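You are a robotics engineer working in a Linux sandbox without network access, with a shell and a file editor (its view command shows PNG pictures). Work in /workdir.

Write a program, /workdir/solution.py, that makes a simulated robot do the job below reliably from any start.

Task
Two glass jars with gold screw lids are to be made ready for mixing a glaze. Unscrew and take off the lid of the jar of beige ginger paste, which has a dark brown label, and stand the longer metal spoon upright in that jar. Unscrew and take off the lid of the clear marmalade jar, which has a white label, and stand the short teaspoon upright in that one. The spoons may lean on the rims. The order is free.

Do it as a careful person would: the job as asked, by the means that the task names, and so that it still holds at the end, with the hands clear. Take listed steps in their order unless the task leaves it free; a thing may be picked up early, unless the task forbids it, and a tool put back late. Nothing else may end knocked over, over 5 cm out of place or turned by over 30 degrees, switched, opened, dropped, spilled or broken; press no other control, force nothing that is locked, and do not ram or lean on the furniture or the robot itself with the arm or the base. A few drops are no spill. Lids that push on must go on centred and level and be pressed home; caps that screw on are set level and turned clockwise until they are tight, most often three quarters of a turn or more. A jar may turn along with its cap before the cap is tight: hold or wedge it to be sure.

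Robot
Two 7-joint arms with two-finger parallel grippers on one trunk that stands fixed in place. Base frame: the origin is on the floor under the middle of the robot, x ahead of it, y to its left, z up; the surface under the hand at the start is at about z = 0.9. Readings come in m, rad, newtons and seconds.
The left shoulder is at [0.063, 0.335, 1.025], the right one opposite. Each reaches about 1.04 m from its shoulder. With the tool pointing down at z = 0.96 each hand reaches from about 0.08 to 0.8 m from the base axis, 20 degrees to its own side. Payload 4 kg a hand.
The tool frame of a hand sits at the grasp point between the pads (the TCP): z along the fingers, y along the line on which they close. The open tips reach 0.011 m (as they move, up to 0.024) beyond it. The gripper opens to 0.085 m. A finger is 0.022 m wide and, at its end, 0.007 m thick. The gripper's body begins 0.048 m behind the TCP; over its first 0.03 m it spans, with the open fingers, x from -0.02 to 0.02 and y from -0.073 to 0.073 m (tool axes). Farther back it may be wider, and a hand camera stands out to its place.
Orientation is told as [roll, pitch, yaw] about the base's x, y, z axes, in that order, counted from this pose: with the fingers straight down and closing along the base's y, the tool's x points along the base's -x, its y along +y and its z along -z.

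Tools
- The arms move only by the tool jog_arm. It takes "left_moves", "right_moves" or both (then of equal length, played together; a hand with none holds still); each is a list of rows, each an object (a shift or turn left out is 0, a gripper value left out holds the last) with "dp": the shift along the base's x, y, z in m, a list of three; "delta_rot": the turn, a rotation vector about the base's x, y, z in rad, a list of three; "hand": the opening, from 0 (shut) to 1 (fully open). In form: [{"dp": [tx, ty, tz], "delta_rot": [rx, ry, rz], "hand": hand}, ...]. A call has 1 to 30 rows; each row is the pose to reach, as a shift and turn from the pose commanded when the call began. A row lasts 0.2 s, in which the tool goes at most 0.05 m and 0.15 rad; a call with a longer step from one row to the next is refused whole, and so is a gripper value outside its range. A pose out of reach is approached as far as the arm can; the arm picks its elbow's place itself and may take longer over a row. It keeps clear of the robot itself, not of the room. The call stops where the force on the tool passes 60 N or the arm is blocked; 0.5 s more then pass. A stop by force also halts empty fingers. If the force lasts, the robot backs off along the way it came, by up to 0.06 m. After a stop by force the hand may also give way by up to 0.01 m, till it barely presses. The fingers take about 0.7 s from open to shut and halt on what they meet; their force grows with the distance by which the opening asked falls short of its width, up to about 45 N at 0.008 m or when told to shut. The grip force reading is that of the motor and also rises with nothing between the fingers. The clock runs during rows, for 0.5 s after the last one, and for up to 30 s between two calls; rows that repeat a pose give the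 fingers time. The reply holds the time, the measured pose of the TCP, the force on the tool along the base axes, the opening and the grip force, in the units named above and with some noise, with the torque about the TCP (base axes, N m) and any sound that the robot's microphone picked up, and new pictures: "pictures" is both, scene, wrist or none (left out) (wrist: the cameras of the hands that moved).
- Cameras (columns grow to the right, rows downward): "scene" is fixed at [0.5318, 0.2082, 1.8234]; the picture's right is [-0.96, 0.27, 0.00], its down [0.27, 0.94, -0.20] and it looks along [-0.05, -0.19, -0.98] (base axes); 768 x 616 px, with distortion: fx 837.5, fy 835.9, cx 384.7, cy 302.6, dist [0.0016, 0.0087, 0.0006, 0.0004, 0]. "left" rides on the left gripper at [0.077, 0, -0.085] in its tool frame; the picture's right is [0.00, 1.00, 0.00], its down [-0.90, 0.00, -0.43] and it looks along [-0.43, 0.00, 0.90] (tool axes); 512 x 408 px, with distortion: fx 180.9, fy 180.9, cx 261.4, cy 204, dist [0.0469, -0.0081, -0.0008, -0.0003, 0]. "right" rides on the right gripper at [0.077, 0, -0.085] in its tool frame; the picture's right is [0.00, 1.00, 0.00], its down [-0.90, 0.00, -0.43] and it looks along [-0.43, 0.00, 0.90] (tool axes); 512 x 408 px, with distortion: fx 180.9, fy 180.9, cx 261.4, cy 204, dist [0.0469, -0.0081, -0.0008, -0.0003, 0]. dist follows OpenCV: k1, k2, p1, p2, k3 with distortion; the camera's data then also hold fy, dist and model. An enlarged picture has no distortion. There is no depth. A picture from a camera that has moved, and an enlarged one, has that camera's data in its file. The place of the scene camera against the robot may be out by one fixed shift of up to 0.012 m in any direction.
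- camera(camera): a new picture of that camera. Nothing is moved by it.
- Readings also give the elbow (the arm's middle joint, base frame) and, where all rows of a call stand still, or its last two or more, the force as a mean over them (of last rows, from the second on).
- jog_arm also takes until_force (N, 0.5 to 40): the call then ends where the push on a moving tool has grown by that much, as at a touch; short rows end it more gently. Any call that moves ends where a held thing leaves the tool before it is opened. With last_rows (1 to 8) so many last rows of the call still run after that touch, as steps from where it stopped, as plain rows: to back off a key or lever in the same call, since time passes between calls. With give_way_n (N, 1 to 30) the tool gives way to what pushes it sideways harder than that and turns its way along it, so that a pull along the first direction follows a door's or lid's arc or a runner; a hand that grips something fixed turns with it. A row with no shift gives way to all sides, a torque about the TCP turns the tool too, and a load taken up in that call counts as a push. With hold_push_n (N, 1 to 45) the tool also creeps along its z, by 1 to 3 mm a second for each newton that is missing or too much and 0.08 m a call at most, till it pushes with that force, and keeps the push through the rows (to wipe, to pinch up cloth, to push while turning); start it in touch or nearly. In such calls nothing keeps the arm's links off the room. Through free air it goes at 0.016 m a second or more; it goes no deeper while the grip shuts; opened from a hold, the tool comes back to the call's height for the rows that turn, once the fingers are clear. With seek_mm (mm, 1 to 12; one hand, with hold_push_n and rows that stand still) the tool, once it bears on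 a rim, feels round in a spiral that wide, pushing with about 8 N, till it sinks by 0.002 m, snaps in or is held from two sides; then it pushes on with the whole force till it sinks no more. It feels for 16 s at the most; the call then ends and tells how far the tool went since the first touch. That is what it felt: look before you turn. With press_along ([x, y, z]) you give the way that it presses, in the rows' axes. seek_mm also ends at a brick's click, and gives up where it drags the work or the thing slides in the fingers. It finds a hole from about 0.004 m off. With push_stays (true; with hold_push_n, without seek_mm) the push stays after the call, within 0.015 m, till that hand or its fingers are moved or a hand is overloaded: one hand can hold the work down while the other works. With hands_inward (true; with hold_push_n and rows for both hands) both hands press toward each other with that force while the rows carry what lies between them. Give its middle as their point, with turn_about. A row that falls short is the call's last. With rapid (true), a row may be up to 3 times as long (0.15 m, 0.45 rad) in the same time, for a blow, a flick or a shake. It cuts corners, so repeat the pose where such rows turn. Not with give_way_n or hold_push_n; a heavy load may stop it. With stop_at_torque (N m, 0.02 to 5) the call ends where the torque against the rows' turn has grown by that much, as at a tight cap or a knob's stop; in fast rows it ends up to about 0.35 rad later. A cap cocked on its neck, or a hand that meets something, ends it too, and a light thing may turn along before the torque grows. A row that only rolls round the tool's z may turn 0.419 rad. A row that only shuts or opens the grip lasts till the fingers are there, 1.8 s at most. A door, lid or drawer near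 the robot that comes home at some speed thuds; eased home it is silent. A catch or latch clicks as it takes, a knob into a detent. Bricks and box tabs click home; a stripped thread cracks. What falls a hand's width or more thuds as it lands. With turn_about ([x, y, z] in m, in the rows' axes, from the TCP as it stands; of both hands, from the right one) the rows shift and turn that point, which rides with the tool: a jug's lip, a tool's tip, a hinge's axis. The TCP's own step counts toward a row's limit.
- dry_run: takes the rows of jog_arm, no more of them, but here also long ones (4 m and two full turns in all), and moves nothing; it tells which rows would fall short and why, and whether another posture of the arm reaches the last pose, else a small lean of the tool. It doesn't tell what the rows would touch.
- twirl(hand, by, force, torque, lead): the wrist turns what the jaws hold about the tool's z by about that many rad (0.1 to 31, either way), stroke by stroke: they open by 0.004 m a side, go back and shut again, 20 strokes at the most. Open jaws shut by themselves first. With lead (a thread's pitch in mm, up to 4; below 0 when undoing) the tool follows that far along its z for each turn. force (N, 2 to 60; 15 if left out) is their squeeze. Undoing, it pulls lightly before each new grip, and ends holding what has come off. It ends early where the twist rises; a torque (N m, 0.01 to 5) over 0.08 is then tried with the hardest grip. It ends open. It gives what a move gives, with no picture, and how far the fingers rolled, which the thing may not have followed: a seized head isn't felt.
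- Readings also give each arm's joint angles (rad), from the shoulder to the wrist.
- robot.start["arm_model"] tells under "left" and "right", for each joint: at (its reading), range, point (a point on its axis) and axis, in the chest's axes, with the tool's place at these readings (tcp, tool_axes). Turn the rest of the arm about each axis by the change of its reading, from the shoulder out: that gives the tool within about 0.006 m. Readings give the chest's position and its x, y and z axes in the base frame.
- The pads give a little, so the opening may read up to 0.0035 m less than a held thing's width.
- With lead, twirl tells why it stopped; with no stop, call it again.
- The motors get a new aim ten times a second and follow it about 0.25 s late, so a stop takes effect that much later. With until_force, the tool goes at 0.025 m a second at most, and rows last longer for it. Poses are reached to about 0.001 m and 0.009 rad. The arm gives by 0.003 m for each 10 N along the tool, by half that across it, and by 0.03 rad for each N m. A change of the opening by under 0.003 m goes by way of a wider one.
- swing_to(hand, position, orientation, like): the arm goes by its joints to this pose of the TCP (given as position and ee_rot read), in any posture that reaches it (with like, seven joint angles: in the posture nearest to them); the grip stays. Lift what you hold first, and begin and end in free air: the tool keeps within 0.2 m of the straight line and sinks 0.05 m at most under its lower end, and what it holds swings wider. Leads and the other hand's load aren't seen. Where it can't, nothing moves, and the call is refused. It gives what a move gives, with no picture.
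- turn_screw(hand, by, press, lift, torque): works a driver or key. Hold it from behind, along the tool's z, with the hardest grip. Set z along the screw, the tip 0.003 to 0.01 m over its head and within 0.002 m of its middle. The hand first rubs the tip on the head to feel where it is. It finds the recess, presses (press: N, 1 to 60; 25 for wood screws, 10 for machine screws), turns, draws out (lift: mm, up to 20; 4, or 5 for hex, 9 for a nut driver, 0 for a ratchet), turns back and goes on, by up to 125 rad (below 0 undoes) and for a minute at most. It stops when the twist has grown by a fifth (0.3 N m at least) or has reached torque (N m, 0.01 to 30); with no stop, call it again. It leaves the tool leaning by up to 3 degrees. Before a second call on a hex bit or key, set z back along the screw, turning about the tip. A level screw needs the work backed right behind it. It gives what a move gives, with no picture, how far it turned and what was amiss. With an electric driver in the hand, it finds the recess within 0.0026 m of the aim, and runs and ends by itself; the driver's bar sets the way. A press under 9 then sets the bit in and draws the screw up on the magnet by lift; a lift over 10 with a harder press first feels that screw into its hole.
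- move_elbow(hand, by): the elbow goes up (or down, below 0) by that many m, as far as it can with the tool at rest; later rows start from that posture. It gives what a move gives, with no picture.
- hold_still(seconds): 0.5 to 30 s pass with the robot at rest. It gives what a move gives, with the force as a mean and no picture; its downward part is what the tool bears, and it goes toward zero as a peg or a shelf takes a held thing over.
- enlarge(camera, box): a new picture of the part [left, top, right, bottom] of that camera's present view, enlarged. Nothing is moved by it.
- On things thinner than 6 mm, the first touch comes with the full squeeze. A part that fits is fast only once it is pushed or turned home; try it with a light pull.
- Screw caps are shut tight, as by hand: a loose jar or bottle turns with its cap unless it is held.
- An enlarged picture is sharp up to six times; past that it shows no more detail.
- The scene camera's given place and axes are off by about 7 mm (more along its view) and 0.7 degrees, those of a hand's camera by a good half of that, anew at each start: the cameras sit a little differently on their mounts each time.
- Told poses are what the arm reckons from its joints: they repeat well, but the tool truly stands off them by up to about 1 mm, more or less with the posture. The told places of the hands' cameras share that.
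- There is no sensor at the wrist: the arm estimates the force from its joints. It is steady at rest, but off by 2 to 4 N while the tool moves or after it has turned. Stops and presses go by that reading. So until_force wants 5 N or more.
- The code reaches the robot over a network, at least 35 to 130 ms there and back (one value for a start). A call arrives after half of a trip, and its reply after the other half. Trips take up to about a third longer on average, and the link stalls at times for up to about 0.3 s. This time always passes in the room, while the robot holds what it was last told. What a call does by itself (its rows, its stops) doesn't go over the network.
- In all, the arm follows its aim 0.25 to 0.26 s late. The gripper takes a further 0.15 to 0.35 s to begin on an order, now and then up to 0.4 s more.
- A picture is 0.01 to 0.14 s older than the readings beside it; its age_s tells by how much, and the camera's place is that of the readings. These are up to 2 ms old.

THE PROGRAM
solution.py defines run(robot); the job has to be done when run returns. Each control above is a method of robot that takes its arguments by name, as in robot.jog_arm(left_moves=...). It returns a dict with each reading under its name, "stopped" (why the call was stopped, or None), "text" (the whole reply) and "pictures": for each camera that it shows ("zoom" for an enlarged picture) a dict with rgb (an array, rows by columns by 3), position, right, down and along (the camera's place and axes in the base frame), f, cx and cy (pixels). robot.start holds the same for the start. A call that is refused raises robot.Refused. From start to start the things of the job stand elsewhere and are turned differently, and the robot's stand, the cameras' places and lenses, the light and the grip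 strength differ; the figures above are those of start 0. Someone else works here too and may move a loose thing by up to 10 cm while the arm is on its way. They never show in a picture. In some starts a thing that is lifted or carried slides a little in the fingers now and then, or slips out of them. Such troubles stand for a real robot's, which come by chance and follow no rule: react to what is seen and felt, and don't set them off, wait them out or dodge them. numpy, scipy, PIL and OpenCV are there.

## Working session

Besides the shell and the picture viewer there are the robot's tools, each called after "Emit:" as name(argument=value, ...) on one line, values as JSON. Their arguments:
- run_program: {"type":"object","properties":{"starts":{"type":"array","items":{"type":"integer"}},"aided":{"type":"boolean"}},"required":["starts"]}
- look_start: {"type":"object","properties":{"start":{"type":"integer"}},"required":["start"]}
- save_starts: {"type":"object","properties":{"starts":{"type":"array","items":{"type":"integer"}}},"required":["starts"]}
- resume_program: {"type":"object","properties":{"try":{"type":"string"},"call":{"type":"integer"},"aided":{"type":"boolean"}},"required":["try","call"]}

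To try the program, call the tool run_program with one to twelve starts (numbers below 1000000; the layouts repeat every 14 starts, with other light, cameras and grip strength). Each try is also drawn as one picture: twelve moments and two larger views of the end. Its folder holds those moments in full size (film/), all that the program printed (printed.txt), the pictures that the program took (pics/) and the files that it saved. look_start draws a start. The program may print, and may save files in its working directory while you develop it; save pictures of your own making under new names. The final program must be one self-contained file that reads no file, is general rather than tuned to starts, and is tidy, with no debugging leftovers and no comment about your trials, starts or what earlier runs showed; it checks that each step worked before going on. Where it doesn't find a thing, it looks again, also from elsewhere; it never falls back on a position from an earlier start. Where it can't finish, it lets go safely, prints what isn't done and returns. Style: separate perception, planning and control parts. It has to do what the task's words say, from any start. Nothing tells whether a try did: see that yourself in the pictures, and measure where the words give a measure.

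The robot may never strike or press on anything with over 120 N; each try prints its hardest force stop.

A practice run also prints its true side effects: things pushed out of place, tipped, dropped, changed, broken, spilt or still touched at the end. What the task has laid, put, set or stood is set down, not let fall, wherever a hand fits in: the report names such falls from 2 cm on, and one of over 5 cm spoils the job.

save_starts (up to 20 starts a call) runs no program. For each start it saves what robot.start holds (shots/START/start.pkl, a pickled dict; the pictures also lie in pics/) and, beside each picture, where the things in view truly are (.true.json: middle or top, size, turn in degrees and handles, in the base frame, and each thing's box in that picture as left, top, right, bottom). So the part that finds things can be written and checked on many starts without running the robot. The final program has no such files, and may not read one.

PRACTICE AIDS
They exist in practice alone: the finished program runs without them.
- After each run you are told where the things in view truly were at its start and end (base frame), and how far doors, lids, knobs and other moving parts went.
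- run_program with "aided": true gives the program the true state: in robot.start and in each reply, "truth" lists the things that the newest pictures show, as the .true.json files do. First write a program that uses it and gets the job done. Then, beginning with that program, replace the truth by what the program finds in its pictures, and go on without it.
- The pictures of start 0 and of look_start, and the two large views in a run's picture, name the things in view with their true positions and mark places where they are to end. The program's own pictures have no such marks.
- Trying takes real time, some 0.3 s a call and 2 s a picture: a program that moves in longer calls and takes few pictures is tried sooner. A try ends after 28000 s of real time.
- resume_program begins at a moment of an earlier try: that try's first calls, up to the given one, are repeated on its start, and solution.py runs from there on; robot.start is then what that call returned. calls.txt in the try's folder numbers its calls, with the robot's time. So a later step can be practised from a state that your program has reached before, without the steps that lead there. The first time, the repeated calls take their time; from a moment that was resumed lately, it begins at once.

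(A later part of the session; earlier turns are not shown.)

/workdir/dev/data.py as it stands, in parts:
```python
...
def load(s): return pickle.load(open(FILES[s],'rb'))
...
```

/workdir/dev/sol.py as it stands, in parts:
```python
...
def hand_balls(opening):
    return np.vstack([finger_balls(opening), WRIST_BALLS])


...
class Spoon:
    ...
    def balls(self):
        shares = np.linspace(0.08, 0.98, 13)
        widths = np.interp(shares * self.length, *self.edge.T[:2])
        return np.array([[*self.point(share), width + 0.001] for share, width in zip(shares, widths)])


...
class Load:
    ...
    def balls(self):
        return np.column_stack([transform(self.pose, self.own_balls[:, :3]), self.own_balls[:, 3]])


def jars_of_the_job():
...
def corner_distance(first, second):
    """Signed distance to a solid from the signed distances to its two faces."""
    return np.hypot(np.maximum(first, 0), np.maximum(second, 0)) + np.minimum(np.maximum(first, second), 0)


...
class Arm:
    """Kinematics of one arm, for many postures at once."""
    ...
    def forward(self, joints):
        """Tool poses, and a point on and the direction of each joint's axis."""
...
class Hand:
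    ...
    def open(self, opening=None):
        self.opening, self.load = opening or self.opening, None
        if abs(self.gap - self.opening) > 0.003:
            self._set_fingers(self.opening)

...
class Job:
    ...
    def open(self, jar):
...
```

Emit:
run_program(starts=[42,43,44,45,46,47,48])

```text
start 42: the program ran to its end; ended at 556 s after 337 calls; force stops 0; side effects: none; picture: runs/031_start42/film.png
truly, at the start (base frame, m): ginger paste jar middle [0.586, -0.057, 0.962], turned 157.0 degrees; spoon middle [0.495, 0.267, 0.909], turned -5.0 degrees; orange marmalade jar middle [0.376, -0.042, 0.951], turned 160.0 degrees; teaspoon middle [0.437, 0.046, 0.907], turned 2.0 degrees; lid middle [0.376, -0.042, 0.999], turned 160.0 degrees; yellow citrus reamer middle [0.574, -0.187, 1.03], turned -90.0 degrees; batter tub lid middle [0.473, -0.385, 1.105], turned -90.0 degrees; gold jar lid middle [0.586, -0.057, 1.022], turned 157.0 degrees; juicer cup middle [0.566, -0.187, 0.961], turned -90.0 degrees; batter tub middle [0.473, -0.385, 1.003], turned -90.0 degrees; hand soap pump middle [0.725, -0.036, 1.091], slid to -0.0 (shut 0.0, open 0.012); steel milk jug middle [0.669, -0.236, 0.947], turned -150.0 degrees; hand soap bottle middle [0.733, -0.04, 0.986], turned -65.0 degrees; front lid clip middle [0.788, -0.116, 1.1], turned to 0.0 degrees (shut 0.0, open 110.0)
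truly, at the end (base frame, m): ginger paste jar middle [0.587, -0.058, 0.962], turned 158.0 degrees; spoon middle [0.588, -0.078, 0.998], turned 67.0 degrees; ginger jar top [0.587, -0.058, 0.905], turned 158.0 degrees; orange marmalade jar middle [0.374, -0.042, 0.951], turned 160.0 degrees; teaspoon middle [0.372, -0.057, 0.973], turned 81.0 degrees; jam jar top [0.374, -0.042, 0.904], turned 160.0 degrees; batter tub lid middle [0.473, -0.385, 1.105], turned -90.0 degrees; batter tub middle [0.473, -0.385, 1.003], turned -90.0 degrees; yellow citrus reamer middle [0.574, -0.187, 1.03], turned -90.0 degrees; spare tub lid middle [0.627, -0.559, 1.107], turned -90.0 degrees; juicer cup middle [0.566, -0.187, 0.961], turned -90.0 degrees; lid middle [0.441, 0.129, 0.907], turned 83.0 degrees; spare tub middle [0.627, -0.562, 1.004], turned -90.0 degrees
truly, parts that move: hand soap pump slides from 0 (shut) to 12 (open) mm: -0 at the start, -0 to -0 on the way, -0 at the end; front lid clip turns from 0 (shut) to 110 (open) degrees: 0 at the start, 0 to 0 on the way, 0 at the end; left lid clip turns from 0 (shut) to 110 (open) degrees: 0 at the start, 0 to 0 on the way, 0 at the end; right wall cupboard door turns from 0 (shut) to 108 (open) degrees: 0 at the start, 0 to 0 on the way, 0 at the end; right lid clip turns from 0 (shut) to 110 (open) degrees: 0 at the start, 0 to 0 on the way, 0 at the end
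the marmalade jar is open
the teaspoon stands in the marmalade jar
the ginger paste jar is open
the long spoon stands in the ginger paste jar
both jars are ready

start 43: the program ran to its end; ended at 610 s after 340 calls; force stops 0; side effects: none; picture: runs/031_start43/film.png
truly, at the start (base frame, m): ginger paste jar middle [0.744, -0.103, 0.962], turned -70.0 degrees; spoon middle [0.55, 0.153, 0.909], turned 178.0 degrees; orange marmalade jar middle [0.422, -0.082, 0.951], turned 33.0 degrees; teaspoon middle [0.568, 0.024, 0.907], turned -21.0 degrees; lid middle [0.422, -0.082, 0.999], turned 32.0 degrees; batter tub lid middle [0.523, -0.385, 1.105], turned -90.0 degrees; batter tub middle [0.523, -0.385, 1.003], turned -90.0 degrees; hand soap pump middle [0.775, -0.036, 1.091], slid to -0.0 (shut 0.0, open 0.012); yellow citrus reamer middle [0.624, -0.187, 1.03], turned -90.0 degrees; gold jar lid middle [0.744, -0.103, 1.022], turned -70.0 degrees; juicer cup middle [0.616, -0.186, 0.961], turned -90.0 degrees; hand soap bottle middle [0.783, -0.04, 0.986], turned -65.0 degrees
truly, at the end (base frame, m): ginger paste jar middle [0.726, -0.095, 0.962], turned -68.0 degrees; spoon middle [0.734, -0.111, 0.997], turned 123.0 degrees; ginger jar top [0.726, -0.095, 0.905], turned -68.0 degrees; orange marmalade jar middle [0.42, -0.082, 0.951], turned 31.0 degrees; teaspoon middle [0.425, -0.096, 0.973], turned 119.0 degrees; jam jar top [0.42, -0.082, 0.904], turned 31.0 degrees; batter tub lid middle [0.523, -0.385, 1.105], turned -90.0 degrees; batter tub middle [0.523, -0.385, 1.003], turned -90.0 degrees; lid middle [0.481, 0.249, 0.907], turned -104.0 degrees; yellow citrus reamer middle [0.624, -0.187, 1.03], turned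 -90.0 degrees; spare tub lid middle [0.677, -0.559, 1.107], turned -90.0 degrees; juicer cup middle [0.616, -0.186, 0.961], turned -90.0 degrees
truly, parts that move: hand soap pump slides from 0 (shut) to 12 (open) mm: -0 at the start, -0 to -0 on the way, -0 at the end; front lid clip turns from 0 (shut) to 110 (open) degrees: 0 at the start, 0 to 0 on the way, 0 at the end; left lid clip turns from 0 (shut) to 110 (open) degrees: 0 at the start, 0 to 0 on the way, 0 at the end; right lid clip turns from 0 (shut) to 110 (open) degrees: 0 at the start, 0 to 0 on the way, 0 at the end; back lid clip turns from 0 (shut) to 110 (open) degrees: 0 at the start, 0 to 0 on the way, 0 at the end
the marmalade jar is open
the teaspoon stands in the marmalade jar
the ginger paste jar is open
the long spoon stands in the ginger paste jar
both jars are ready

start 44: the program ran to its end; ended at 676 s after 358 calls; force stops 0; side effects: none; picture: runs/031_start44/film.png
truly, at the start (base frame, m): ginger paste jar middle [0.744, -0.153, 0.962], turned -70.0 degrees; spoon middle [0.406, 0.197, 0.909], turned -110.0 degrees; orange marmalade jar middle [0.433, -0.218, 0.951], turned 129.0 degrees; teaspoon middle [0.536, -0.071, 0.907], turned 29.0 degrees; jam jar top [0.433, -0.218, 0.904], turned 129.0 degrees; lid middle [0.433, -0.218, 0.999], turned 129.0 degrees; batter tub lid middle [0.523, -0.435, 1.105], turned -90.0 degrees; batter tub middle [0.523, -0.435, 1.003], turned -90.0 degrees; yellow citrus reamer middle [0.624, -0.237, 1.03], turned -90.0 degrees; juicer cup middle [0.616, -0.236, 0.961], turned -90.0 degrees; gold jar lid middle [0.744, -0.153, 1.022], turned -70.0 degrees; hand soap pump middle [0.775, -0.086, 1.091],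 slid to -0.0 (shut 0.0, open 0.012); steel milk jug middle [0.719, -0.286, 0.947], turned -150.0 degrees
truly, at the end (base frame, m): ginger paste jar middle [0.729, -0.147, 0.962], turned -68.0 degrees; spoon middle [0.737, -0.162, 0.997], turned 130.0 degrees; ginger jar top [0.729, -0.147, 0.905], turned -68.0 degrees; orange marmalade jar middle [0.433, -0.218, 0.951], turned 128.0 degrees; teaspoon middle [0.444, -0.208, 0.973], turned -143.0 degrees; batter tub lid middle [0.523, -0.435, 1.105], turned -90.0 degrees; batter tub middle [0.523, -0.435, 1.003], turned -90.0 degrees; yellow citrus reamer middle [0.624, -0.237, 1.03], turned -90.0 degrees; juicer cup middle [0.616, -0.236, 0.961], turned -90.0 degrees; spare tub lid middle [0.677, -0.609, 1.107], turned -90.0 degrees
truly, parts that move: hand soap pump slides from 0 (shut) to 12 (open) mm: -0 at the start, -0 to -0 on the way, -0 at the end; front lid clip turns from 0 (shut) to 110 (open) degrees: 0 at the start, 0 to 0 on the way, 0 at the end; left lid clip turns from 0 (shut) to 110 (open) degrees: 0 at the start, 0 to 0 on the way, 0 at the end; right lid clip turns from 0 (shut) to 110 (open) degrees: 0 at the start, 0 to 0 on the way, 0 at the end
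the marmalade jar is open
the teaspoon stands in the marmalade jar
the ginger paste jar is open
the long spoon stands in the ginger paste jar
both jars are ready

start 45: the program ran to its end; ended at 618 s after 361 calls; force stops 0; side effects: none; picture: runs/031_start45/film.png
truly, at the start (base frame, m): ginger paste jar middle [0.694, -0.103, 0.962], turned -70.0 degrees; spoon middle [0.712, 0.122, 0.909], turned 81.0 degrees; orange marmalade jar middle [0.329, -0.215, 0.951], turned 83.0 degrees; teaspoon middle [0.563, -0.004, 0.907], turned -16.0 degrees; jam jar top [0.329, -0.215, 0.904], turned 83.0 degrees; batter tub lid middle [0.473, -0.385, 1.105], turned -90.0 degrees; lid middle [0.329, -0.215, 0.999], turned 83.0 degrees; batter tub middle [0.473, -0.385, 1.003], turned -90.0 degrees; yellow citrus reamer middle [0.574, -0.187, 1.03], turned -90.0 degrees; juicer cup middle [0.566, -0.186, 0.961], turned -90.0 degrees; hand soap pump middle [0.725, -0.036, 1.091], slid to -0.0 (shut 0.0, open 0.012); gold jar lid middle [0.694, -0.103, 1.022], turned -70.0 degrees; hand soap bottle middle [0.733, -0.04, 0.986], turned -65.0 degrees; steel milk jug middle [0.669, -0.236, 0.947], turned -150.0 degrees; spare tub lid middle [0.627, -0.559, 1.107], turned -90.0 degrees; front lid clip middle [0.788, -0.116, 1.1], turned to 0.0 degrees (shut 0.0, open 110.0)
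truly, at the end (base frame, m): ginger paste jar middle [0.677, -0.098, 0.962], turned -70.0 degrees; spoon middle [0.683, -0.115, 0.997], turned 132.0 degrees; ginger jar top [0.677, -0.098, 0.905], turned -70.0 degrees; orange marmalade jar middle [0.328, -0.215, 0.951], turned 82.0 degrees; teaspoon middle [0.331, -0.23, 0.973], turned 121.0 degrees; batter tub lid middle [0.473, -0.385, 1.105], turned -90.0 degrees; batter tub middle [0.473, -0.385, 1.003], turned -90.0 degrees; yellow citrus reamer middle [0.574, -0.187, 1.03], turned -90.0 degrees; spare tub lid middle [0.627, -0.559, 1.107], turned -90.0 degrees; juicer cup middle [0.566, -0.186, 0.961], turned -90.0 degrees; spare tub middle [0.627, -0.562, 1.004], turned -90.0 degrees; lid middle [0.42, -0.091, 0.907], turned 81.0 degrees; gold jar lid middle [0.48, 0.089, 0.906], turned 110.0 degrees
truly, parts that move: hand soap pump slides from 0 (shut) to 12 (open) mm: -0 at the start, -0 to -0 on the way, -0 at the end; front lid clip turns from 0 (shut) to 110 (open) degrees: 0 at the start, 0 to 0 on the way, 0 at the end; left lid clip turns from 0 (shut) to 110 (open) degrees: 0 at the start, 0 to 0 on the way, 0 at the end; right wall cupboard door turns from 0 (shut) to 108 (open) degrees: 0 at the start, 0 to 0 on the way, 0 at the end; right lid clip turns from 0 (shut) to 110 (open) degrees: 0 at the start, 0 to 0 on the way, 0 at the end
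the marmalade jar is open
the teaspoon stands in the marmalade jar
the ginger paste jar is open
the long spoon stands in the ginger paste jar
both jars are ready

start 46: the program ran to its end; ended at 683 s after 389 calls; force stops 0; side effects: none; picture: runs/031_start46/film.png
truly, at the start (base frame, m): ginger paste jar middle [0.644, -0.153, 0.962], turned -70.0 degrees; spoon middle [0.486, 0.121, 0.909], turned 98.0 degrees; orange marmalade jar middle [0.393, -0.177, 0.951], turned -85.0 degrees; teaspoon middle [0.443, -0.071, 0.907], turned 23.0 degrees; jam jar top [0.393, -0.177, 0.904], turned -85.0 degrees; lid middle [0.393, -0.177, 0.999], turned -85.0 degrees; yellow citrus reamer middle [0.524, -0.237, 1.03], turned -90.0 degrees; batter tub lid middle [0.423, -0.435, 1.105], turned -90.0 degrees; juicer cup middle [0.516, -0.236, 0.961], turned -90.0 degrees; batter tub middle [0.423, -0.435, 1.003], turned -90.0 degrees; gold jar lid middle [0.644, -0.153, 1.022], turned -70.0 degrees; steel milk jug middle [0.619, -0.286, 0.947], turned -150.0 degrees; hand soap pump middle [0.675, -0.086, 1.091], slid to -0.0 (shut 0.0, open 0.012); hand soap bottle middle [0.683, -0.09, 0.986], turned -65.0 degrees; spare tub lid middle [0.577, -0.609, 1.107], turned -90.0 degrees; food box lid middle [0.802, -0.158, 1.116], turned -83.0 degrees
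truly, at the end (base frame, m): ginger paste jar middle [0.63, -0.148, 0.962], turned -70.0 degrees; spoon middle [0.631, -0.165, 0.997], turned 81.0 degrees; ginger jar top [0.63, -0.148, 0.905], turned -70.0 degrees; orange marmalade jar middle [0.372, -0.179, 0.951], turned -84.0 degrees; teaspoon middle [0.376, -0.195, 0.973], turned 135.0 degrees; batter tub lid middle [0.423, -0.435, 1.105], turned -90.0 degrees; batter tub middle [0.423, -0.435, 1.003], turned -90.0 degrees; yellow citrus reamer middle [0.524, -0.237, 1.03], turned -90.0 degrees; juicer cup middle [0.516, -0.236, 0.961], turned -90.0 degrees; spare tub lid middle [0.577, -0.609, 1.107], turned -90.0 degrees; gold jar lid middle [0.381, 0.131, 0.906], turned 66.0 degrees; steel milk jug middle [0.619, -0.286, 0.947], turned -150.0 degrees; spare tub middle [0.577, -0.612, 1.004], turned -90.0 degrees; hand soap pump middle [0.675, -0.086, 1.091], slid to -0.0 (shut 0.0, open 0.012); plastic measuring beaker middle [0.791, -0.352, 1.164], turned 81.0 degrees
truly, parts that move: hand soap pump slides from 0 (shut) to 12 (open) mm: -0 at the start, -0 to -0 on the way, -0 at the end; left lid clip turns from 0 (shut) to 110 (open) degrees: 0 at the start, 0 to 0 on the way, 0 at the end; front lid clip turns from 0 (shut) to 110 (open) degrees: 0 at the start, 0 to 0 on the way, 0 at the end; right wall cupboard door turns from 0 (shut) to 108 (open) degrees: 0 at the start, 0 to 0 on the way, 0 at the end; right lid clip turns from 0 (shut) to 110 (open) degrees: 0 at the start, 0 to 0 on the way, 0 at the end
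the marmalade jar is open
the teaspoon stands in the marmalade jar
the ginger paste jar is open
the long spoon stands in the ginger paste jar
both jars are ready

start 47: the program ran to its end; ended at 531 s after 294 calls; force stops 0; side effects: juicer cup tipped; reamer tipped; juicer cup was pushed out of place; reamer was pushed out of place; picture: runs/031_start47/film.png
truly, at the start (base frame, m): ginger paste jar middle [0.542, -0.012, 0.962], turned -166.0 degrees; spoon middle [0.587, 0.201, 0.909], turned 112.0 degrees; orange marmalade jar middle [0.4, -0.106, 0.951], turned 48.0 degrees; teaspoon middle [0.454, 0.204, 0.907], turned 55.0 degrees; jam jar top [0.4, -0.106, 0.904], turned 48.0 degrees; lid middle [0.4, -0.106, 0.999], turned 48.0 degrees; yellow citrus reamer middle [0.574, -0.187, 1.03], turned -90.0 degrees; batter tub lid middle [0.473, -0.385, 1.105], turned -90.0 degrees; gold jar lid middle [0.542, -0.012, 1.022], turned -166.0 degrees; juicer cup middle [0.566, -0.187, 0.961], turned -90.0 degrees; batter tub middle [0.473, -0.385, 1.003], turned -90.0 degrees; steel milk jug middle [0.669, -0.236, 0.947], turned -150.0 degrees; hand soap pump middle [0.725, -0.036, 1.091], slid to -0.0 (shut 0.0, open 0.012); front lid clip middle [0.788, -0.116, 1.1], turned to 0.0 degrees (shut 0.0, open 110.0); hand soap bottle middle [0.733, -0.04, 0.986], turned -65.0 degrees; food box lid middle [0.852, -0.108, 1.116], turned -83.0 degrees
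truly, at the end (base frame, m): ginger paste jar middle [0.542, -0.013, 0.962], turned -166.0 degrees; spoon middle [0.538, -0.032, 0.997], turned 60.0 degrees; ginger jar top [0.542, -0.013, 0.905], turned -166.0 degrees; orange marmalade jar middle [0.402, -0.105, 0.951], turned 47.0 degrees; teaspoon middle [0.41, -0.118, 0.973], turned 153.0 degrees; jam jar top [0.402, -0.105, 0.904], turned 47.0 degrees; batter tub lid middle [0.473, -0.385, 1.105], turned -90.0 degrees; batter tub middle [0.473, -0.385, 1.003], turned -90.0 degrees; yellow citrus reamer middle [0.53, -0.287, 0.947], turned -47.0 degrees; juicer cup middle [0.506, -0.2, 0.942], turned 0.0 degrees; spare tub lid middle [0.627, -0.559, 1.107], turned -90.0 degrees; spare tub middle [0.627, -0.562, 1.004], turned -90.0 degrees; gold jar lid middle [0.462, 0.109, 0.906], turned -82.0 degrees; lid middle [0.656, -0.354, 0.907], turned -134.0 degrees
truly, parts that move: hand soap pump slides from 0 (shut) to 12 (open) mm: -0 at the start, -0 to -0 on the way, -0 at the end; front lid clip turns from 0 (shut) to 110 (open) degrees: 0 at the start, 0 to 0 on the way, 0 at the end; right wall cupboard door turns from 0 (shut) to 108 (open) degrees: 0 at the start, 0 to 0 on the way, 0 at the end; left lid clip turns from 0 (shut) to 110 (open) degrees: 0 at the start, 0 to 0 on the way, 0 at the end
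the marmalade jar is open
the teaspoon stands in the marmalade jar
the ginger paste jar is open
the long spoon stands in the ginger paste jar
both jars are ready

start 48: the program ran to its end; ended at 531 s after 312 calls; force stops 0; side effects: none; picture: runs/031_start48/film.png
truly, at the start (base frame, m): ginger paste jar middle [0.673, 0.009, 0.962], turned 105.0 degrees; spoon middle [0.498, 0.28, 0.909], turned 113.0 degrees; ginger jar top [0.673, 0.009, 0.905], turned 105.0 degrees; orange marmalade jar middle [0.346, -0.189, 0.951], turned 30.0 degrees; teaspoon middle [0.353, -0.002, 0.907], turned 126.0 degrees; jam jar top [0.346, -0.189, 0.904], turned 30.0 degrees; lid middle [0.346, -0.189, 0.999], turned 30.0 degrees; yellow citrus reamer middle [0.574, -0.237, 1.03], turned -90.0 degrees; juicer cup middle [0.566, -0.236, 0.961], turned -90.0 degrees; batter tub lid middle [0.473, -0.435, 1.105], turned -90.0 degrees; batter tub middle [0.473, -0.435, 1.003], turned -90.0 degrees; gold jar lid middle [0.673, 0.009, 1.022], turned 105.0 degrees; hand soap pump middle [0.725, -0.086, 1.091], slid to -0.0 (shut 0.0, open 0.012); steel milk jug middle [0.669, -0.286, 0.947], turned -150.0 degrees; hand soap bottle middle [0.733, -0.09, 0.986], turned -65.0 degrees; front lid clip middle [0.788, -0.166, 1.1], turned to 0.0 degrees (shut 0.0, open 110.0)
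truly, at the end (base frame, m): ginger paste jar middle [0.675, 0.007, 0.962], turned 105.0 degrees; spoon middle [0.677, -0.011, 0.997], turned 95.0 degrees; ginger jar top [0.674, 0.007, 0.905], turned 105.0 degrees; orange marmalade jar middle [0.346, -0.189, 0.951], turned 30.0 degrees; teaspoon middle [0.36, -0.182, 0.973], turned -167.0 degrees; batter tub lid middle [0.473, -0.435, 1.105], turned -90.0 degrees; batter tub middle [0.473, -0.435, 1.003], turned -90.0 degrees; yellow citrus reamer middle [0.574, -0.237, 1.03], turned -90.0 degrees; juicer cup middle [0.566, -0.236, 0.961], turned -90.0 degrees; spare tub lid middle [0.627, -0.609, 1.107], turned -90.0 degrees; lid middle [0.461, -0.109, 0.907], turned -61.0 degrees
truly, parts that move: hand soap pump slides from 0 (shut) to 12 (open) mm: -0 at the start, -0 to -0 on the way, -0 at the end; front lid clip turns from 0 (shut) to 110 (open) degrees: 0 at the start, 0 to 0 on the way, 0 at the end; left lid clip turns from 0 (shut) to 110 (open) degrees: 0 at the start, 0 to 0 on the way, 0 at the end; back lid clip turns from 0 (shut) to 110 (open) degrees: 0 at the start, 0 to 0 on the way, 0 at the end; right lid clip turns from 0 (shut) to 110 (open) degrees: 0 at the start, 0 to 0 on the way, 0 at the end
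the marmalade jar is open
the teaspoon stands in the marmalade jar
the ginger paste jar is open
the long spoon stands in the ginger paste jar
both jars are ready
```

```bash
cd /workdir; cp solution.py dev/good_031_final.py; ls runs/031_start47 runs/031_start47/film; ls runs/031_start47/pics | wc -l; sed -n 1,400p runs/031_start47/calls.txt | cut -c1-170 | sed -n 85,175p
```

```text
runs/031_start47:
calls.txt
film
film.png
pics
printed.txt
solution.py

runs/031_start47/film:
00_0s.png
01_27s.png
02_46s.png
03_69s.png
04_127s.png
05_159s.png
06_187s.png
07_238s.png
08_298s.png
09_379s.png
10_447s.png
11_531s.png
150
85 147.9 s jog_arm
86 150.3 s swing_to
87 151.1 s jog_arm
88 154.5 s jog_arm
89 156.3 s jog_arm
90 157.9 s jog_arm
91 159.4 s jog_arm
92 161.2 s jog_arm
93 162.2 s jog_arm
94 163.7 s jog_arm
95 165.0 s jog_arm
96 166.7 s jog_arm
97 168.2 s jog_arm
98 169.8 s jog_arm
99 171.7 s jog_arm
100 173.2 s jog_arm
101 174.8 s jog_arm
102 176.3 s jog_arm
103 177.3 s jog_arm
104 178.1 s jog_arm
105 179.2 s jog_arm
106 180.8 s jog_arm
107 182.3 s jog_arm
108 183.9 s jog_arm
109 185.8 s jog_arm
110 187.4 s jog_arm
111 188.9 s jog_arm
112 190.5 s jog_arm
113 191.4 s jog_arm
114 192.4 s jog_arm
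115 193.4 s jog_arm
116 194.1 s jog_arm
117 195.3 s jog_arm
118 198.4 s jog_arm
119 203.0 s swing_to
120 207.5 s swing_to
121 211.5 s swing_to
122 218.4 s swing_to
123 221.7 s swing_to
124 224.6 s swing_to
125 225.4 s jog_arm
126 227.9 s jog_arm
127 229.3 s jog_arm
128 232.5 s jog_arm
129 235.0 s swing_to
130 237.6 s swing_to
131 239.5 s swing_to
132 240.9 s swing_to
133 245.9 s jog_arm
134 250.6 s swing_to
135 251.4 s jog_arm
136 251.4 s enlarge
137 253.7 s jog_arm
138 253.8 s enlarge
139 255.7 s jog_arm
140 255.7 s enlarge
141 257.2 s jog_arm
142 258.6 s jog_arm
143 260.1 s jog_arm
144 265.9 s swing_to
145 268.2 s swing_to
146 270.7 s swing_to
147 271.4 s jog_arm
148 272.6 s jog_arm
149 275.7 s swing_to
150 278.0 s swing_to
151 278.7 s jog_arm
152 278.8 s enlarge
153 278.9 s enlarge
154 281.5 s jog_arm
155 281.6 s enlarge
156 281.6 s enlarge
157 284.3 s jog_arm
158 285.9 s jog_arm
159 287.2 s jog_arm
160 290.4 s jog_arm
161 292.6 s swing_to
162 294.8 s swing_to
163 297.6 s swing_to
164 300.1 s swing_to
165 300.9 s jog_arm
166 302.5 s jog_arm
167 306.7 s swing_to
168 310.8 s swing_to
169 311.6 s jog_arm
170 311.6 s enlarge
171 311.9 s enlarge
172 313.2 s jog_arm
173 313.2 s enlarge
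174 313.4 s enlarge
175 316.4 s jog_arm
```

View /workdir/runs/031_start47/film.png

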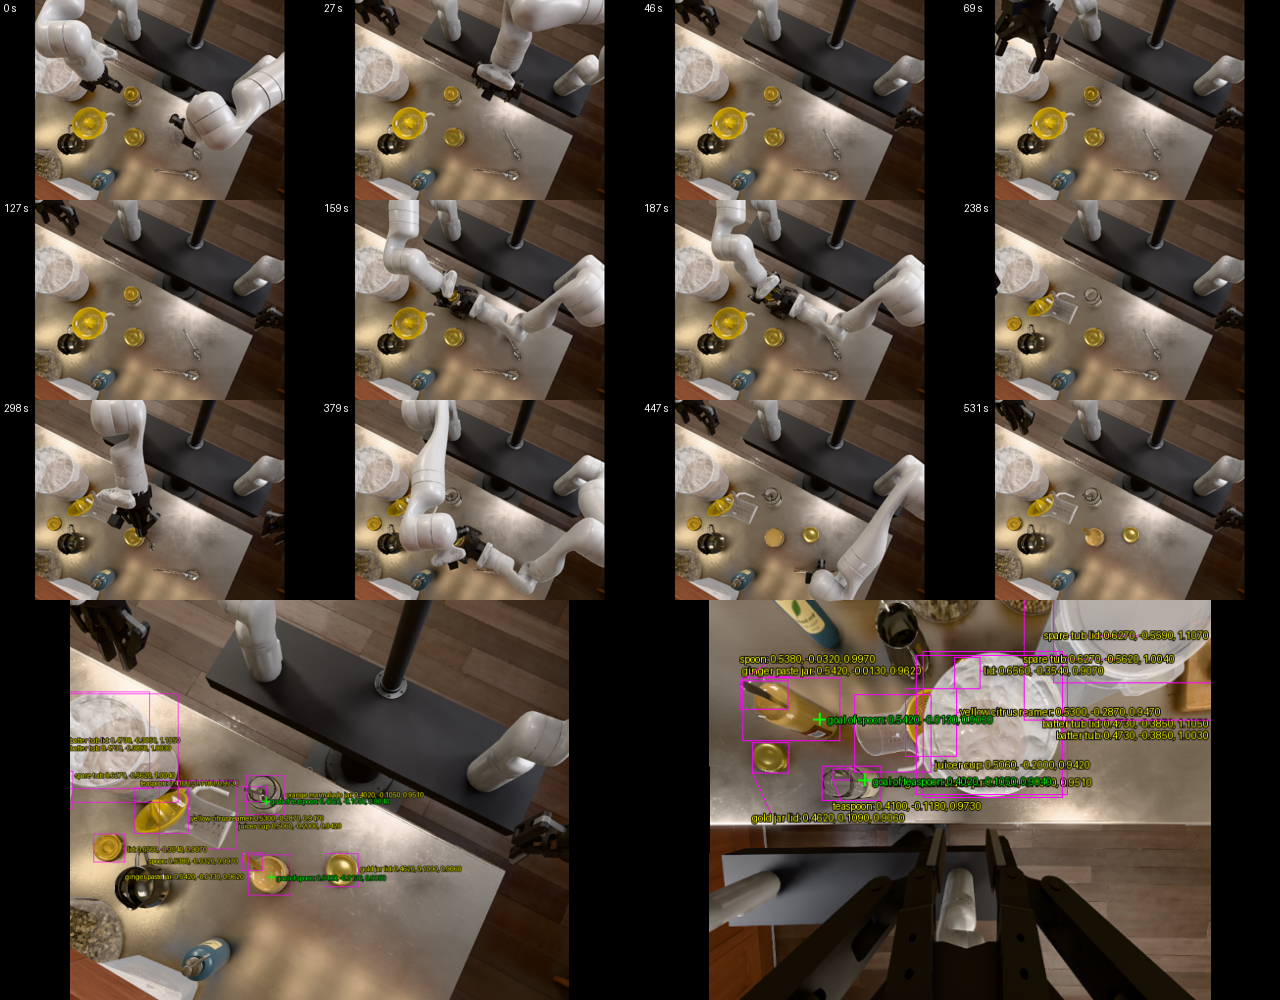

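```bash
cd /workdir; cat > dev/exp/probe_plain.py <<'E'
import numpy as np, cv2
def run(robot):
    s=robot.start
    for k in ('time','right_position','right_ee_rot','right_joint angles','right_elbow','right_finger_gap','left_position'):
        print(k, s.get(k))
    r=robot.camera(camera='scene')
    cv2.imwrite('probe.png', r['pictures']['scene']['rgb'][...,::-1])
    for t in r.get('truth',[]):
        if 'juicer' in t['name'] or 'reamer' in t['name']: print(t['name'],t['centre'],t['size'],t['yaw'],t['tilt'],t['foot_top_z'])
E
cp dev/exp/probe_plain.py solution.py; ls runs/031_start47/pics | head -5
```

```text
000_left.json
000_left.png
000_right.json
000_right.png
000_scene.json
```

Emit:
resume_program(try="031_start47", call=125, aided=true)

```text
start 47: the program ran to its end; ended at 225 s after 1 calls; force stops 0; side effects: juicer cup tipped; reamer tipped; juicer cup was pushed out of place; reamer was pushed out of place; jam jar/cap is still touched; picture: runs/032_start47/film.png
truly, at the start (base frame, m): ginger paste jar middle [0.542, -0.012, 0.962], turned -166.0 degrees; spoon middle [0.587, 0.201, 0.909], turned 112.0 degrees; orange marmalade jar middle [0.4, -0.106, 0.951], turned 48.0 degrees; teaspoon middle [0.454, 0.204, 0.907], turned 55.0 degrees; jam jar top [0.4, -0.106, 0.904], turned 48.0 degrees; lid middle [0.4, -0.106, 0.999], turned 48.0 degrees; yellow citrus reamer middle [0.574, -0.187, 1.03], turned -90.0 degrees; batter tub lid middle [0.473, -0.385, 1.105], turned -90.0 degrees; gold jar lid middle [0.542, -0.012, 1.022], turned -166.0 degrees; juicer cup middle [0.566, -0.187, 0.961], turned -90.0 degrees; batter tub middle [0.473, -0.385, 1.003], turned -90.0 degrees; steel milk jug middle [0.669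, -0.236, 0.947], turned -150.0 degrees; hand soap pump middle [0.725, -0.036, 1.091], slid to -0.0 (shut 0.0, open 0.012); front lid clip middle [0.788, -0.116, 1.1], turned to 0.0 degrees (shut 0.0, open 110.0); hand soap bottle middle [0.733, -0.04, 0.986], turned -65.0 degrees; food box lid middle [0.852, -0.108, 1.116], turned -83.0 degrees
truly, at the end (base frame, m): ginger paste jar middle [0.542, -0.012, 0.962], turned -166.0 degrees; spoon middle [0.587, 0.201, 0.909], turned 112.0 degrees; orange marmalade jar middle [0.402, -0.105, 0.951], turned 47.0 degrees; teaspoon middle [0.454, 0.204, 0.907], turned 55.0 degrees; jam jar top [0.402, -0.105, 0.904], turned 47.0 degrees; lid middle [0.658, -0.352, 0.977], turned -134.0 degrees; steel milk jug middle [0.668, -0.237, 0.947], turned -150.0 degrees; yellow citrus reamer middle [0.53, -0.287, 0.947], turned -47.0 degrees; batter tub middle [0.473, -0.385, 1.003], turned -90.0 degrees; oat jar middle [0.848, -0.3, 1.0], turned -90.0 degrees; spare tub middle [0.627, -0.562, 1.004], turned -90.0 degrees; juicer cup middle [0.506, -0.2, 0.942], turned 0.0 degrees; batter tub lid middle [0.473, -0.385, 1.105], turned -90.0 degrees; chickpea jar middle [0.868, -0.5, 1.0], turned -90.0 degrees; front lid clip middle [0.788, -0.116, 1.1], turned to 0.0 degrees (shut 0.0, open 110.0); brown sugar bag middle [0.844, -0.109, 0.992], turned -83.0 degrees
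truly, parts that move: hand soap pump slides from 0 (shut) to 12 (open) mm: -0 at the start, -0 to -0 on the way, -0 at the end; front lid clip turns from 0 (shut) to 110 (open) degrees: 0 at the start, 0 to 0 on the way, 0 at the end; right wall cupboard door turns from 0 (shut) to 108 (open) degrees: 0 at the start, 0 to 0 on the way, 0 at the end
time 225.4
right_position [0.6603, -0.3492, 0.9712]
right_ee_rot [0.004, 0.26, -2.356]
right_joint angles [-0.155, 0.632, -0.03, 1.243, -0.208, 1.112, 0.995]
right_elbow [0.3052, -0.3739, 1.3638]
right_finger_gap 0.0601
left_position [0.3504, 0.35, 1.24]
yellow citrus reamer [0.53, -0.287, 0.947] [0.123, 0.128, 0.05] -47.0 42 [0.874, 1.02]
juicer cup [0.506, -0.2, 0.942] [0.121, 0.14, 0.121] 0.0 81 [0.843, 1.041]
```

Emit:
resume_program(try="031_start47", call=123, aided=true)

```text
start 47: the program ran to its end; ended at 222 s after 1 calls; force stops 0; side effects: jam jar/cap is still touched; picture: runs/033_start47/film.png
truly, at the start (base frame, m): ginger paste jar middle [0.542, -0.012, 0.962], turned -166.0 degrees; spoon middle [0.587, 0.201, 0.909], turned 112.0 degrees; orange marmalade jar middle [0.4, -0.106, 0.951], turned 48.0 degrees; teaspoon middle [0.454, 0.204, 0.907], turned 55.0 degrees; jam jar top [0.4, -0.106, 0.904], turned 48.0 degrees; lid middle [0.4, -0.106, 0.999], turned 48.0 degrees; yellow citrus reamer middle [0.574, -0.187, 1.03], turned -90.0 degrees; batter tub lid middle [0.473, -0.385, 1.105], turned -90.0 degrees; gold jar lid middle [0.542, -0.012, 1.022], turned -166.0 degrees; juicer cup middle [0.566, -0.187, 0.961], turned -90.0 degrees; batter tub middle [0.473, -0.385, 1.003], turned -90.0 degrees; steel milk jug middle [0.669, -0.236, 0.947], turned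 -150.0 degrees; hand soap pump middle [0.725, -0.036, 1.091], slid to -0.0 (shut 0.0, open 0.012); front lid clip middle [0.788, -0.116, 1.1], turned to 0.0 degrees (shut 0.0, open 110.0); hand soap bottle middle [0.733, -0.04, 0.986], turned -65.0 degrees; food box lid middle [0.852, -0.108, 1.116], turned -83.0 degrees
truly, at the end (base frame, m): ginger paste jar middle [0.542, -0.012, 0.962], turned -166.0 degrees; spoon middle [0.587, 0.201, 0.909], turned 112.0 degrees; orange marmalade jar middle [0.402, -0.105, 0.951], turned 47.0 degrees; teaspoon middle [0.454, 0.204, 0.907], turned 55.0 degrees; jam jar top [0.402, -0.105, 0.904], turned 47.0 degrees; lid middle [0.496, -0.118, 1.265], turned -104.0 degrees; gold jar lid middle [0.542, -0.012, 1.022], turned -166.0 degrees; yellow citrus reamer middle [0.574, -0.187, 1.03], turned -90.0 degrees; hand soap pump middle [0.725, -0.036, 1.091], slid to -0.0 (shut 0.0, open 0.012); batter tub lid middle [0.473, -0.385, 1.105], turned -90.0 degrees; juicer cup middle [0.566, -0.187, 0.961], turned -90.0 degrees; front lid clip middle [0.788, -0.116, 1.1], turned to 0.0 degrees (shut 0.0, open 110.0); blue cleaning cloth middle [0.845, -0.114, 1.121], its own corners [[0.876, -0.032, 1.129], [0.88, -0.036, 1.128], [0.797, -0.046, 1.122], [0.8, -0.043, 1.123]], 18% lying open; batter tub middle [0.473, -0.385, 1.003], turned -90.0 degrees; hand soap bottle middle [0.733, -0.04, 0.986], turned -65.0 degrees; food box lid middle [0.852, -0.108, 1.116], turned -83.0 degrees
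truly, parts that move: hand soap pump slides from 0 (shut) to 12 (open) mm: -0 at the start, -0 to -0 on the way, -0 at the end; front lid clip turns from 0 (shut) to 110 (open) degrees: 0 at the start, 0 to 0 on the way, 0 at the end; right wall cupboard door turns from 0 (shut) to 108 (open) degrees: 0 at the start, 0 to 0 on the way, 0 at the end
time 221.7
right_position [0.4961, -0.116, 1.2658]
right_ee_rot [0.691, 0.007, -1.702]
right_joint angles [0.682, 0.073, -0.105, 1.307, 0.552, 1.33, 0.637]
right_elbow [0.087, -0.315, 1.444]
right_finger_gap 0.0601
left_position [0.3504, 0.35, 1.2401]
yellow citrus reamer [0.574, -0.187, 1.03] [0.123, 0.128, 0.05] -90.0 0 [1.004, 1.055]
juicer cup [0.566, -0.187, 0.961] [0.121, 0.14, 0.121] -90.0 0 [0.9, 1.021]
```

Emit:
resume_program(try="031_start47", call=122, aided=true)

```text
start 47: the program ran to its end; ended at 218 s after 1 calls; force stops 0; side effects: jam jar/cap is still touched; picture: runs/034_start47/film.png
truly, at the start (base frame, m): ginger paste jar middle [0.542, -0.012, 0.962], turned -166.0 degrees; spoon middle [0.587, 0.201, 0.909], turned 112.0 degrees; orange marmalade jar middle [0.4, -0.106, 0.951], turned 48.0 degrees; teaspoon middle [0.454, 0.204, 0.907], turned 55.0 degrees; jam jar top [0.4, -0.106, 0.904], turned 48.0 degrees; lid middle [0.4, -0.106, 0.999], turned 48.0 degrees; yellow citrus reamer middle [0.574, -0.187, 1.03], turned -90.0 degrees; batter tub lid middle [0.473, -0.385, 1.105], turned -90.0 degrees; gold jar lid middle [0.542, -0.012, 1.022], turned -166.0 degrees; juicer cup middle [0.566, -0.187, 0.961], turned -90.0 degrees; batter tub middle [0.473, -0.385, 1.003], turned -90.0 degrees; steel milk jug middle [0.669, -0.236, 0.947], turned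 -150.0 degrees; hand soap pump middle [0.725, -0.036, 1.091], slid to -0.0 (shut 0.0, open 0.012); front lid clip middle [0.788, -0.116, 1.1], turned to 0.0 degrees (shut 0.0, open 110.0); hand soap bottle middle [0.733, -0.04, 0.986], turned -65.0 degrees; food box lid middle [0.852, -0.108, 1.116], turned -83.0 degrees
truly, at the end (base frame, m): ginger paste jar middle [0.542, -0.012, 0.962], turned -166.0 degrees; spoon middle [0.587, 0.201, 0.909], turned 112.0 degrees; ginger jar top [0.542, -0.012, 0.905], turned -166.0 degrees; orange marmalade jar middle [0.402, -0.105, 0.951], turned 47.0 degrees; teaspoon middle [0.454, 0.204, 0.907], turned 55.0 degrees; jam jar top [0.402, -0.105, 0.904], turned 47.0 degrees; lid middle [0.272, -0.199, 1.577], turned -89.0 degrees
truly, parts that move: hand soap pump slides from 0 (shut) to 12 (open) mm: -0 at the start, -0 to -0 on the way, -0 at the end; front lid clip turns from 0 (shut) to 110 (open) degrees: 0 at the start, 0 to 0 on the way, 0 at the end; right wall cupboard door turns from 0 (shut) to 108 (open) degrees: 0 at the start, 0 to 0 on the way, 0 at the end
time 218.4
right_position [0.2712, -0.1979, 1.5776]
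right_ee_rot [1.527, 0.4, -1.309]
right_joint angles [1.421, -0.478, -0.302, 1.358, 1.333, 1.557, 0.265]
right_elbow [0.037, -0.524, 1.398]
right_finger_gap 0.0601
left_position [0.3504, 0.3499, 1.24]
```

```bash
cd /workdir/dev; cp good_031_final.py ../solution.py; cat data.py; ls ../runs/031_start47/pics | sed -n 1,150p | grep png | tr '\n' ' '; cat ../runs/031_start47/pics/004_left.json 2>/dev/null | head -40; sed -n 1,40p t_plan.py
```

```text
import sys,pickle,glob,time,re; sys.path.insert(0,'/workdir/dev')
import numpy as np, cv2
np.set_printoptions(precision=3,suppress=True,linewidth=170)
FILES={int(re.search(r'start(\d+)',f).group(1)):f for f in sorted(glob.glob('/workdir/runs/00[89]_start*/survey.pkl'))}
def load(s): return pickle.load(open(FILES[s],'rb'))
def show(ims,cols=3,f='/workdir/dev/v.png'):
    h=max(i.shape[0] for i in ims); w=max(i.shape[1] for i in ims)
    ims=[np.dstack([i]*3) if i.ndim==2 else i for i in ims]
    ims=[np.pad(np.clip(i,0,255).astype('u1'),((0,h-i.shape[0]),(0,w-i.shape[1]),(0,0))) for i in ims]
    ims+=[np.zeros_like(ims[0])]*(-len(ims)%cols)
    cv2.imwrite(f,np.vstack([np.hstack(ims[i:i+cols]) for i in range(0,len(ims),cols)])[...,::-1])
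def views(D,s,tags=('near','far')):
    import sol
    E=pickle.load(open('/workdir/dev/mount.pkl','rb')); A={k:sol.Arm(D['start'],k) for k in sol.SIDES}; out=[]
    for x in D['shots']:
        if x['tag'] in tags:
            b=[A[k].balls(x['q'][k][None],sol.hand_balls(.085) if k!=x['side'] else sol.finger_balls(.085)) for k in sol.SIDES]
            v=sol.View(x['pic'],x['pic']['position']+x['pose'][:3,:3]@E[s,x['side']],(np.vstack([c[0] for c,r in b]),np.concatenate([r for c,r in b])))
            v.tag=x['tag']; v.side=x['side']; out.append(v)
    return out
000_left.png 000_right.png 000_scene.png 007_left.png 009_left.png 012_left.png 014_left.png 016_left.png 018_left.png 021_left.png 023_left.png 028_left.png 030_left.png 032_left.png 034_left.png 037_left.png 043_right.png 045_right.png 048_right.png 050_right.png 052_right.png 054_right.png 057_right.png 059_right.png 064_right.png 066_right.png 068_right.png 071_right.png 073_right.png 080_zoom.png 082_zoom.png 086_zoom.png 088_zoom.png 095_zoom.png 098_zoom.png 100_zoom.png 163_zoom.png 165_zoom.png 167_zoom.png 180_zoom.png 181_zoom.png 184_zoom.png 185_zoom.png 200_zoom.png 201_zoom.png 203_zoom.png 204_zoom.png 207_zoom.png 208_zoom.png 216_zoom.png 218_zoom.png 220_zoom.png 222_zoom.png 224_zoom.png 231_zoom.png 233_zoom.png 235_zoom.png 271_zoom.png 273_zoom.png 275_zoom.png 287_zoom.png 288_zoom.png 290_zoom.png 291_zoom.png 308_zoom.png 309_zoom.png 311_zoom.png 312_zoom.png 314_zoom.png 315_zoom.png 323_zoom.png 325_zoom.png 327_zoom.png 329_zoom.png 331_zoom.png from data import *
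import os
from sol import *
DBG=1
def desc(w,i):
    P=w.poses[i]; z=P[:3,2]
    return f"{w.side[0]}[dir {np.degrees(np.arctan2(-z[1],-z[0])):.0f} tilt {np.degrees(np.arccos(np.clip(-z[2],-1,1))):.0f} cam{'^' if P[2,0]>=-1e-6 else 'v'} c{w.cost:.1f}]"
def setup(s):
    D=load(s); cloud,border,jars=pickle.load(open(f'found{s}.pkl','rb'))
    J=jars_of_the_job()
    for a,b in zip(J,jars): a.place=b.place; a.spoon.pose=b.spoon.pose; a.spoon.bowl_down="FLIP" in os.environ
    pl=Planner({k:Arm(D['start'],k) for k in SIDES}); pl.scene=Scene(cloud,border,J); return D,pl,J
def rt(pl,side,a,b,balls,oq,ob=None):
    t=time.time()
    try: n=len(pl.route(side,a,b,balls,pl.arms[OTHER[side]].balls(oq[None],hand_balls(WIDE) if ob is None else ob))); return str(n)+(f'({time.time()-t:.0f}s)' if time.time()-t>2 else '')
    except Setback:
        if DBG:
            arm=pl.arms[side]; oa=pl.arms[OTHER[side]].balls(oq[None],hand_balls(WIDE) if ob is None else ob); Q=np.linspace(a,b,15); c,r=arm.balls(Q,balls)
            print('   X',side,a.round(1),b.round(1),'\n    scene',(pl.scene.room(c,r)*1000).round(),'\n    other',(gap_between(c,r,*oa)*1000).round(),'\n    trunk',(gap_between(c,r,pl._trunk[:,:3],pl._trunk[:,3])*1000).round())
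        return 'X'
def play(pl,J):
    P=pl.parked; W=hand_balls(WIDE)
    for jar in J:
        t=time.time(); line=f'  {jar.name[:4]} '; home=None
        try:
            try: tw,ho=plan_opening(pl,jar)
            except Setback:
                spot=plan_work_spot(pl,jar); c=plan_carrying(pl,jar,spot); line+=f'FETCH {spot[:2]} {desc(c,2)} r{rt(pl,c.side,P[c.side],c.postures[0],W,P[OTHER[c.side]])} '
                home=jar.place; jar.place=spot; tw,ho=plan_opening(pl,jar)
            st=Rotation.from_matrix(tw.poses[4,:3,:3]@tw.poses[1,:3,:3].T).magnitude()
            line+=f'tw {desc(tw,1)} s{np.degrees(st):.0f} ho {desc(ho,-1)} r{rt(pl,ho.side,P[ho.side],ho.postures[0],W,P[tw.side])}{rt(pl,tw.side,P[tw.side],tw.postures[0],W,ho.postures[-1])}'
            jar.closed=False; F=np.eye(4); F[:3,3]=jar.place+(jar.lid_bottom-.004)*UP
            ld=Load('lid',np.linalg.inv(tw.poses[1])@F,jar.lid_balls()); B=np.vstack([W,ld.balls()])
            line+=f'{rt(pl,ho.side,ho.postures[0],P[ho.side],W,tw.postures[-1],B)}'
            away=[j.place for j in J if j.closed]+([home,(home+jar.place)/2] if home is not None else [])
            pd=plan_putting_down(pl,tw.side,tw.postures[-1],ld,None,away); line+=f'{rt(pl,tw.side,tw.postures[-1],pd.postures[0],B,P[ho.side])}'
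            jar.lid_place=at_height(pd.poses[1,:3,3],COUNTER); line+=f' lid{jar.lid_place[:2]}'
            if home is not None:
                d=jar.place-home; goal=home+d/np.linalg.norm(d)*.02; c=plan_carrying(pl,jar,goal); line+=f' back {desc(c,2)}'; jar.place=goal
            print(line,f'{time.time()-t:.0f}s'); t=time.time(); line='       '
```

Emit:
save_starts(starts=[47])

```text
shots/47: start.pkl, pics/000_scene.true.json, pics/000_right.true.json, pics/000_left.true.json
```

```bash
cd /workdir/dev; cat ../runs/031_start47/pics/007_left.json | tr -d ' \n'; echo; cat > t47.py <<'E'
from data import *
from sol import *
import json
S=pickle.load(open('/workdir/shots/47/start.pkl','rb'))
arm=Arm(S,'right')
a=np.array([0.682, 0.073, -0.105, 1.307, 0.552, 1.33, 0.637]); b=np.array([-0.155, 0.632, -0.03, 1.243, -0.208, 1.112, 0.995])
Q=np.linspace(a,b,21); jar=jars_of_the_job()[0]
B=hand_balls(.06); c,r=arm.balls(Q,B); T=arm.forward(Q)[0]
def cyl(x,y,rad,z0,z1): 
    d=corner_distance(np.hypot(c[...,0]-x,c[...,1]-y)-rad,c[...,2]-z1)-r; return d.min(1),d.argmin(1)
d,i=cyl(.574,-.187,.064,1,1.03); d2,i2=cyl(.574,-.187,.02,1,1.055); d3,_=cyl(.669,-.236,.04,1,.995)
for k in range(21): print(T[k,:3,3],round(d[k]*1000),i[k],round(d2[k]*1000),round(d3[k]*1000))
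E
python3 t47.py
```

```text
{"position":[0.3939,0.3207,1.3257],"right":[0.0014,-1.0,0.001],"down":[-0.9953,-0.0014,0.0968],"along":[-0.0968,-0.0011,-0.9953],"f":180.9,"cx":261.4,"cy":204.0,"fy":180.9,"dist":[0.0469,-0.0081,-0.0008,-0.0003,0],"model":"radial","age_s":0.111}
[ 0.496 -0.117  1.266] 203 0 197 295
[ 0.507 -0.122  1.249] 186 0 178 276
[ 0.518 -0.128  1.233] 168 0 160 257
[ 0.529 -0.135  1.217] 151 0 141 238
[ 0.539 -0.143  1.201] 135 0 122 219
[ 0.549 -0.151  1.185] 120 0 104 200
[ 0.559 -0.16   1.17 ] 105 0 86 180
[ 0.568 -0.169  1.154] 91 0 69 160
[ 0.578 -0.18   1.139] 76 0 52 141
[ 0.587 -0.19   1.124] 62 0 37 122
[ 0.595 -0.202  1.109] 49 0 24 105
[ 0.603 -0.214  1.095] 35 0 10 89
[ 0.611 -0.227  1.08 ] 22 0 -1 72
[ 0.619 -0.24   1.066] 8 0 9 55
[ 0.626 -0.254  1.052] -5 0 17 40
[ 0.633 -0.268  1.038] -5 0 25 26
[ 0.639 -0.283  1.024] 7 2 40 15
[ 0.645 -0.299  1.011] 14 4 53 12
[ 0.651 -0.315  0.998] 29 4 69 19
[ 0.656 -0.332  0.984] 45 8 87 29
[ 0.66  -0.349  0.971] 61 8 105 41
```

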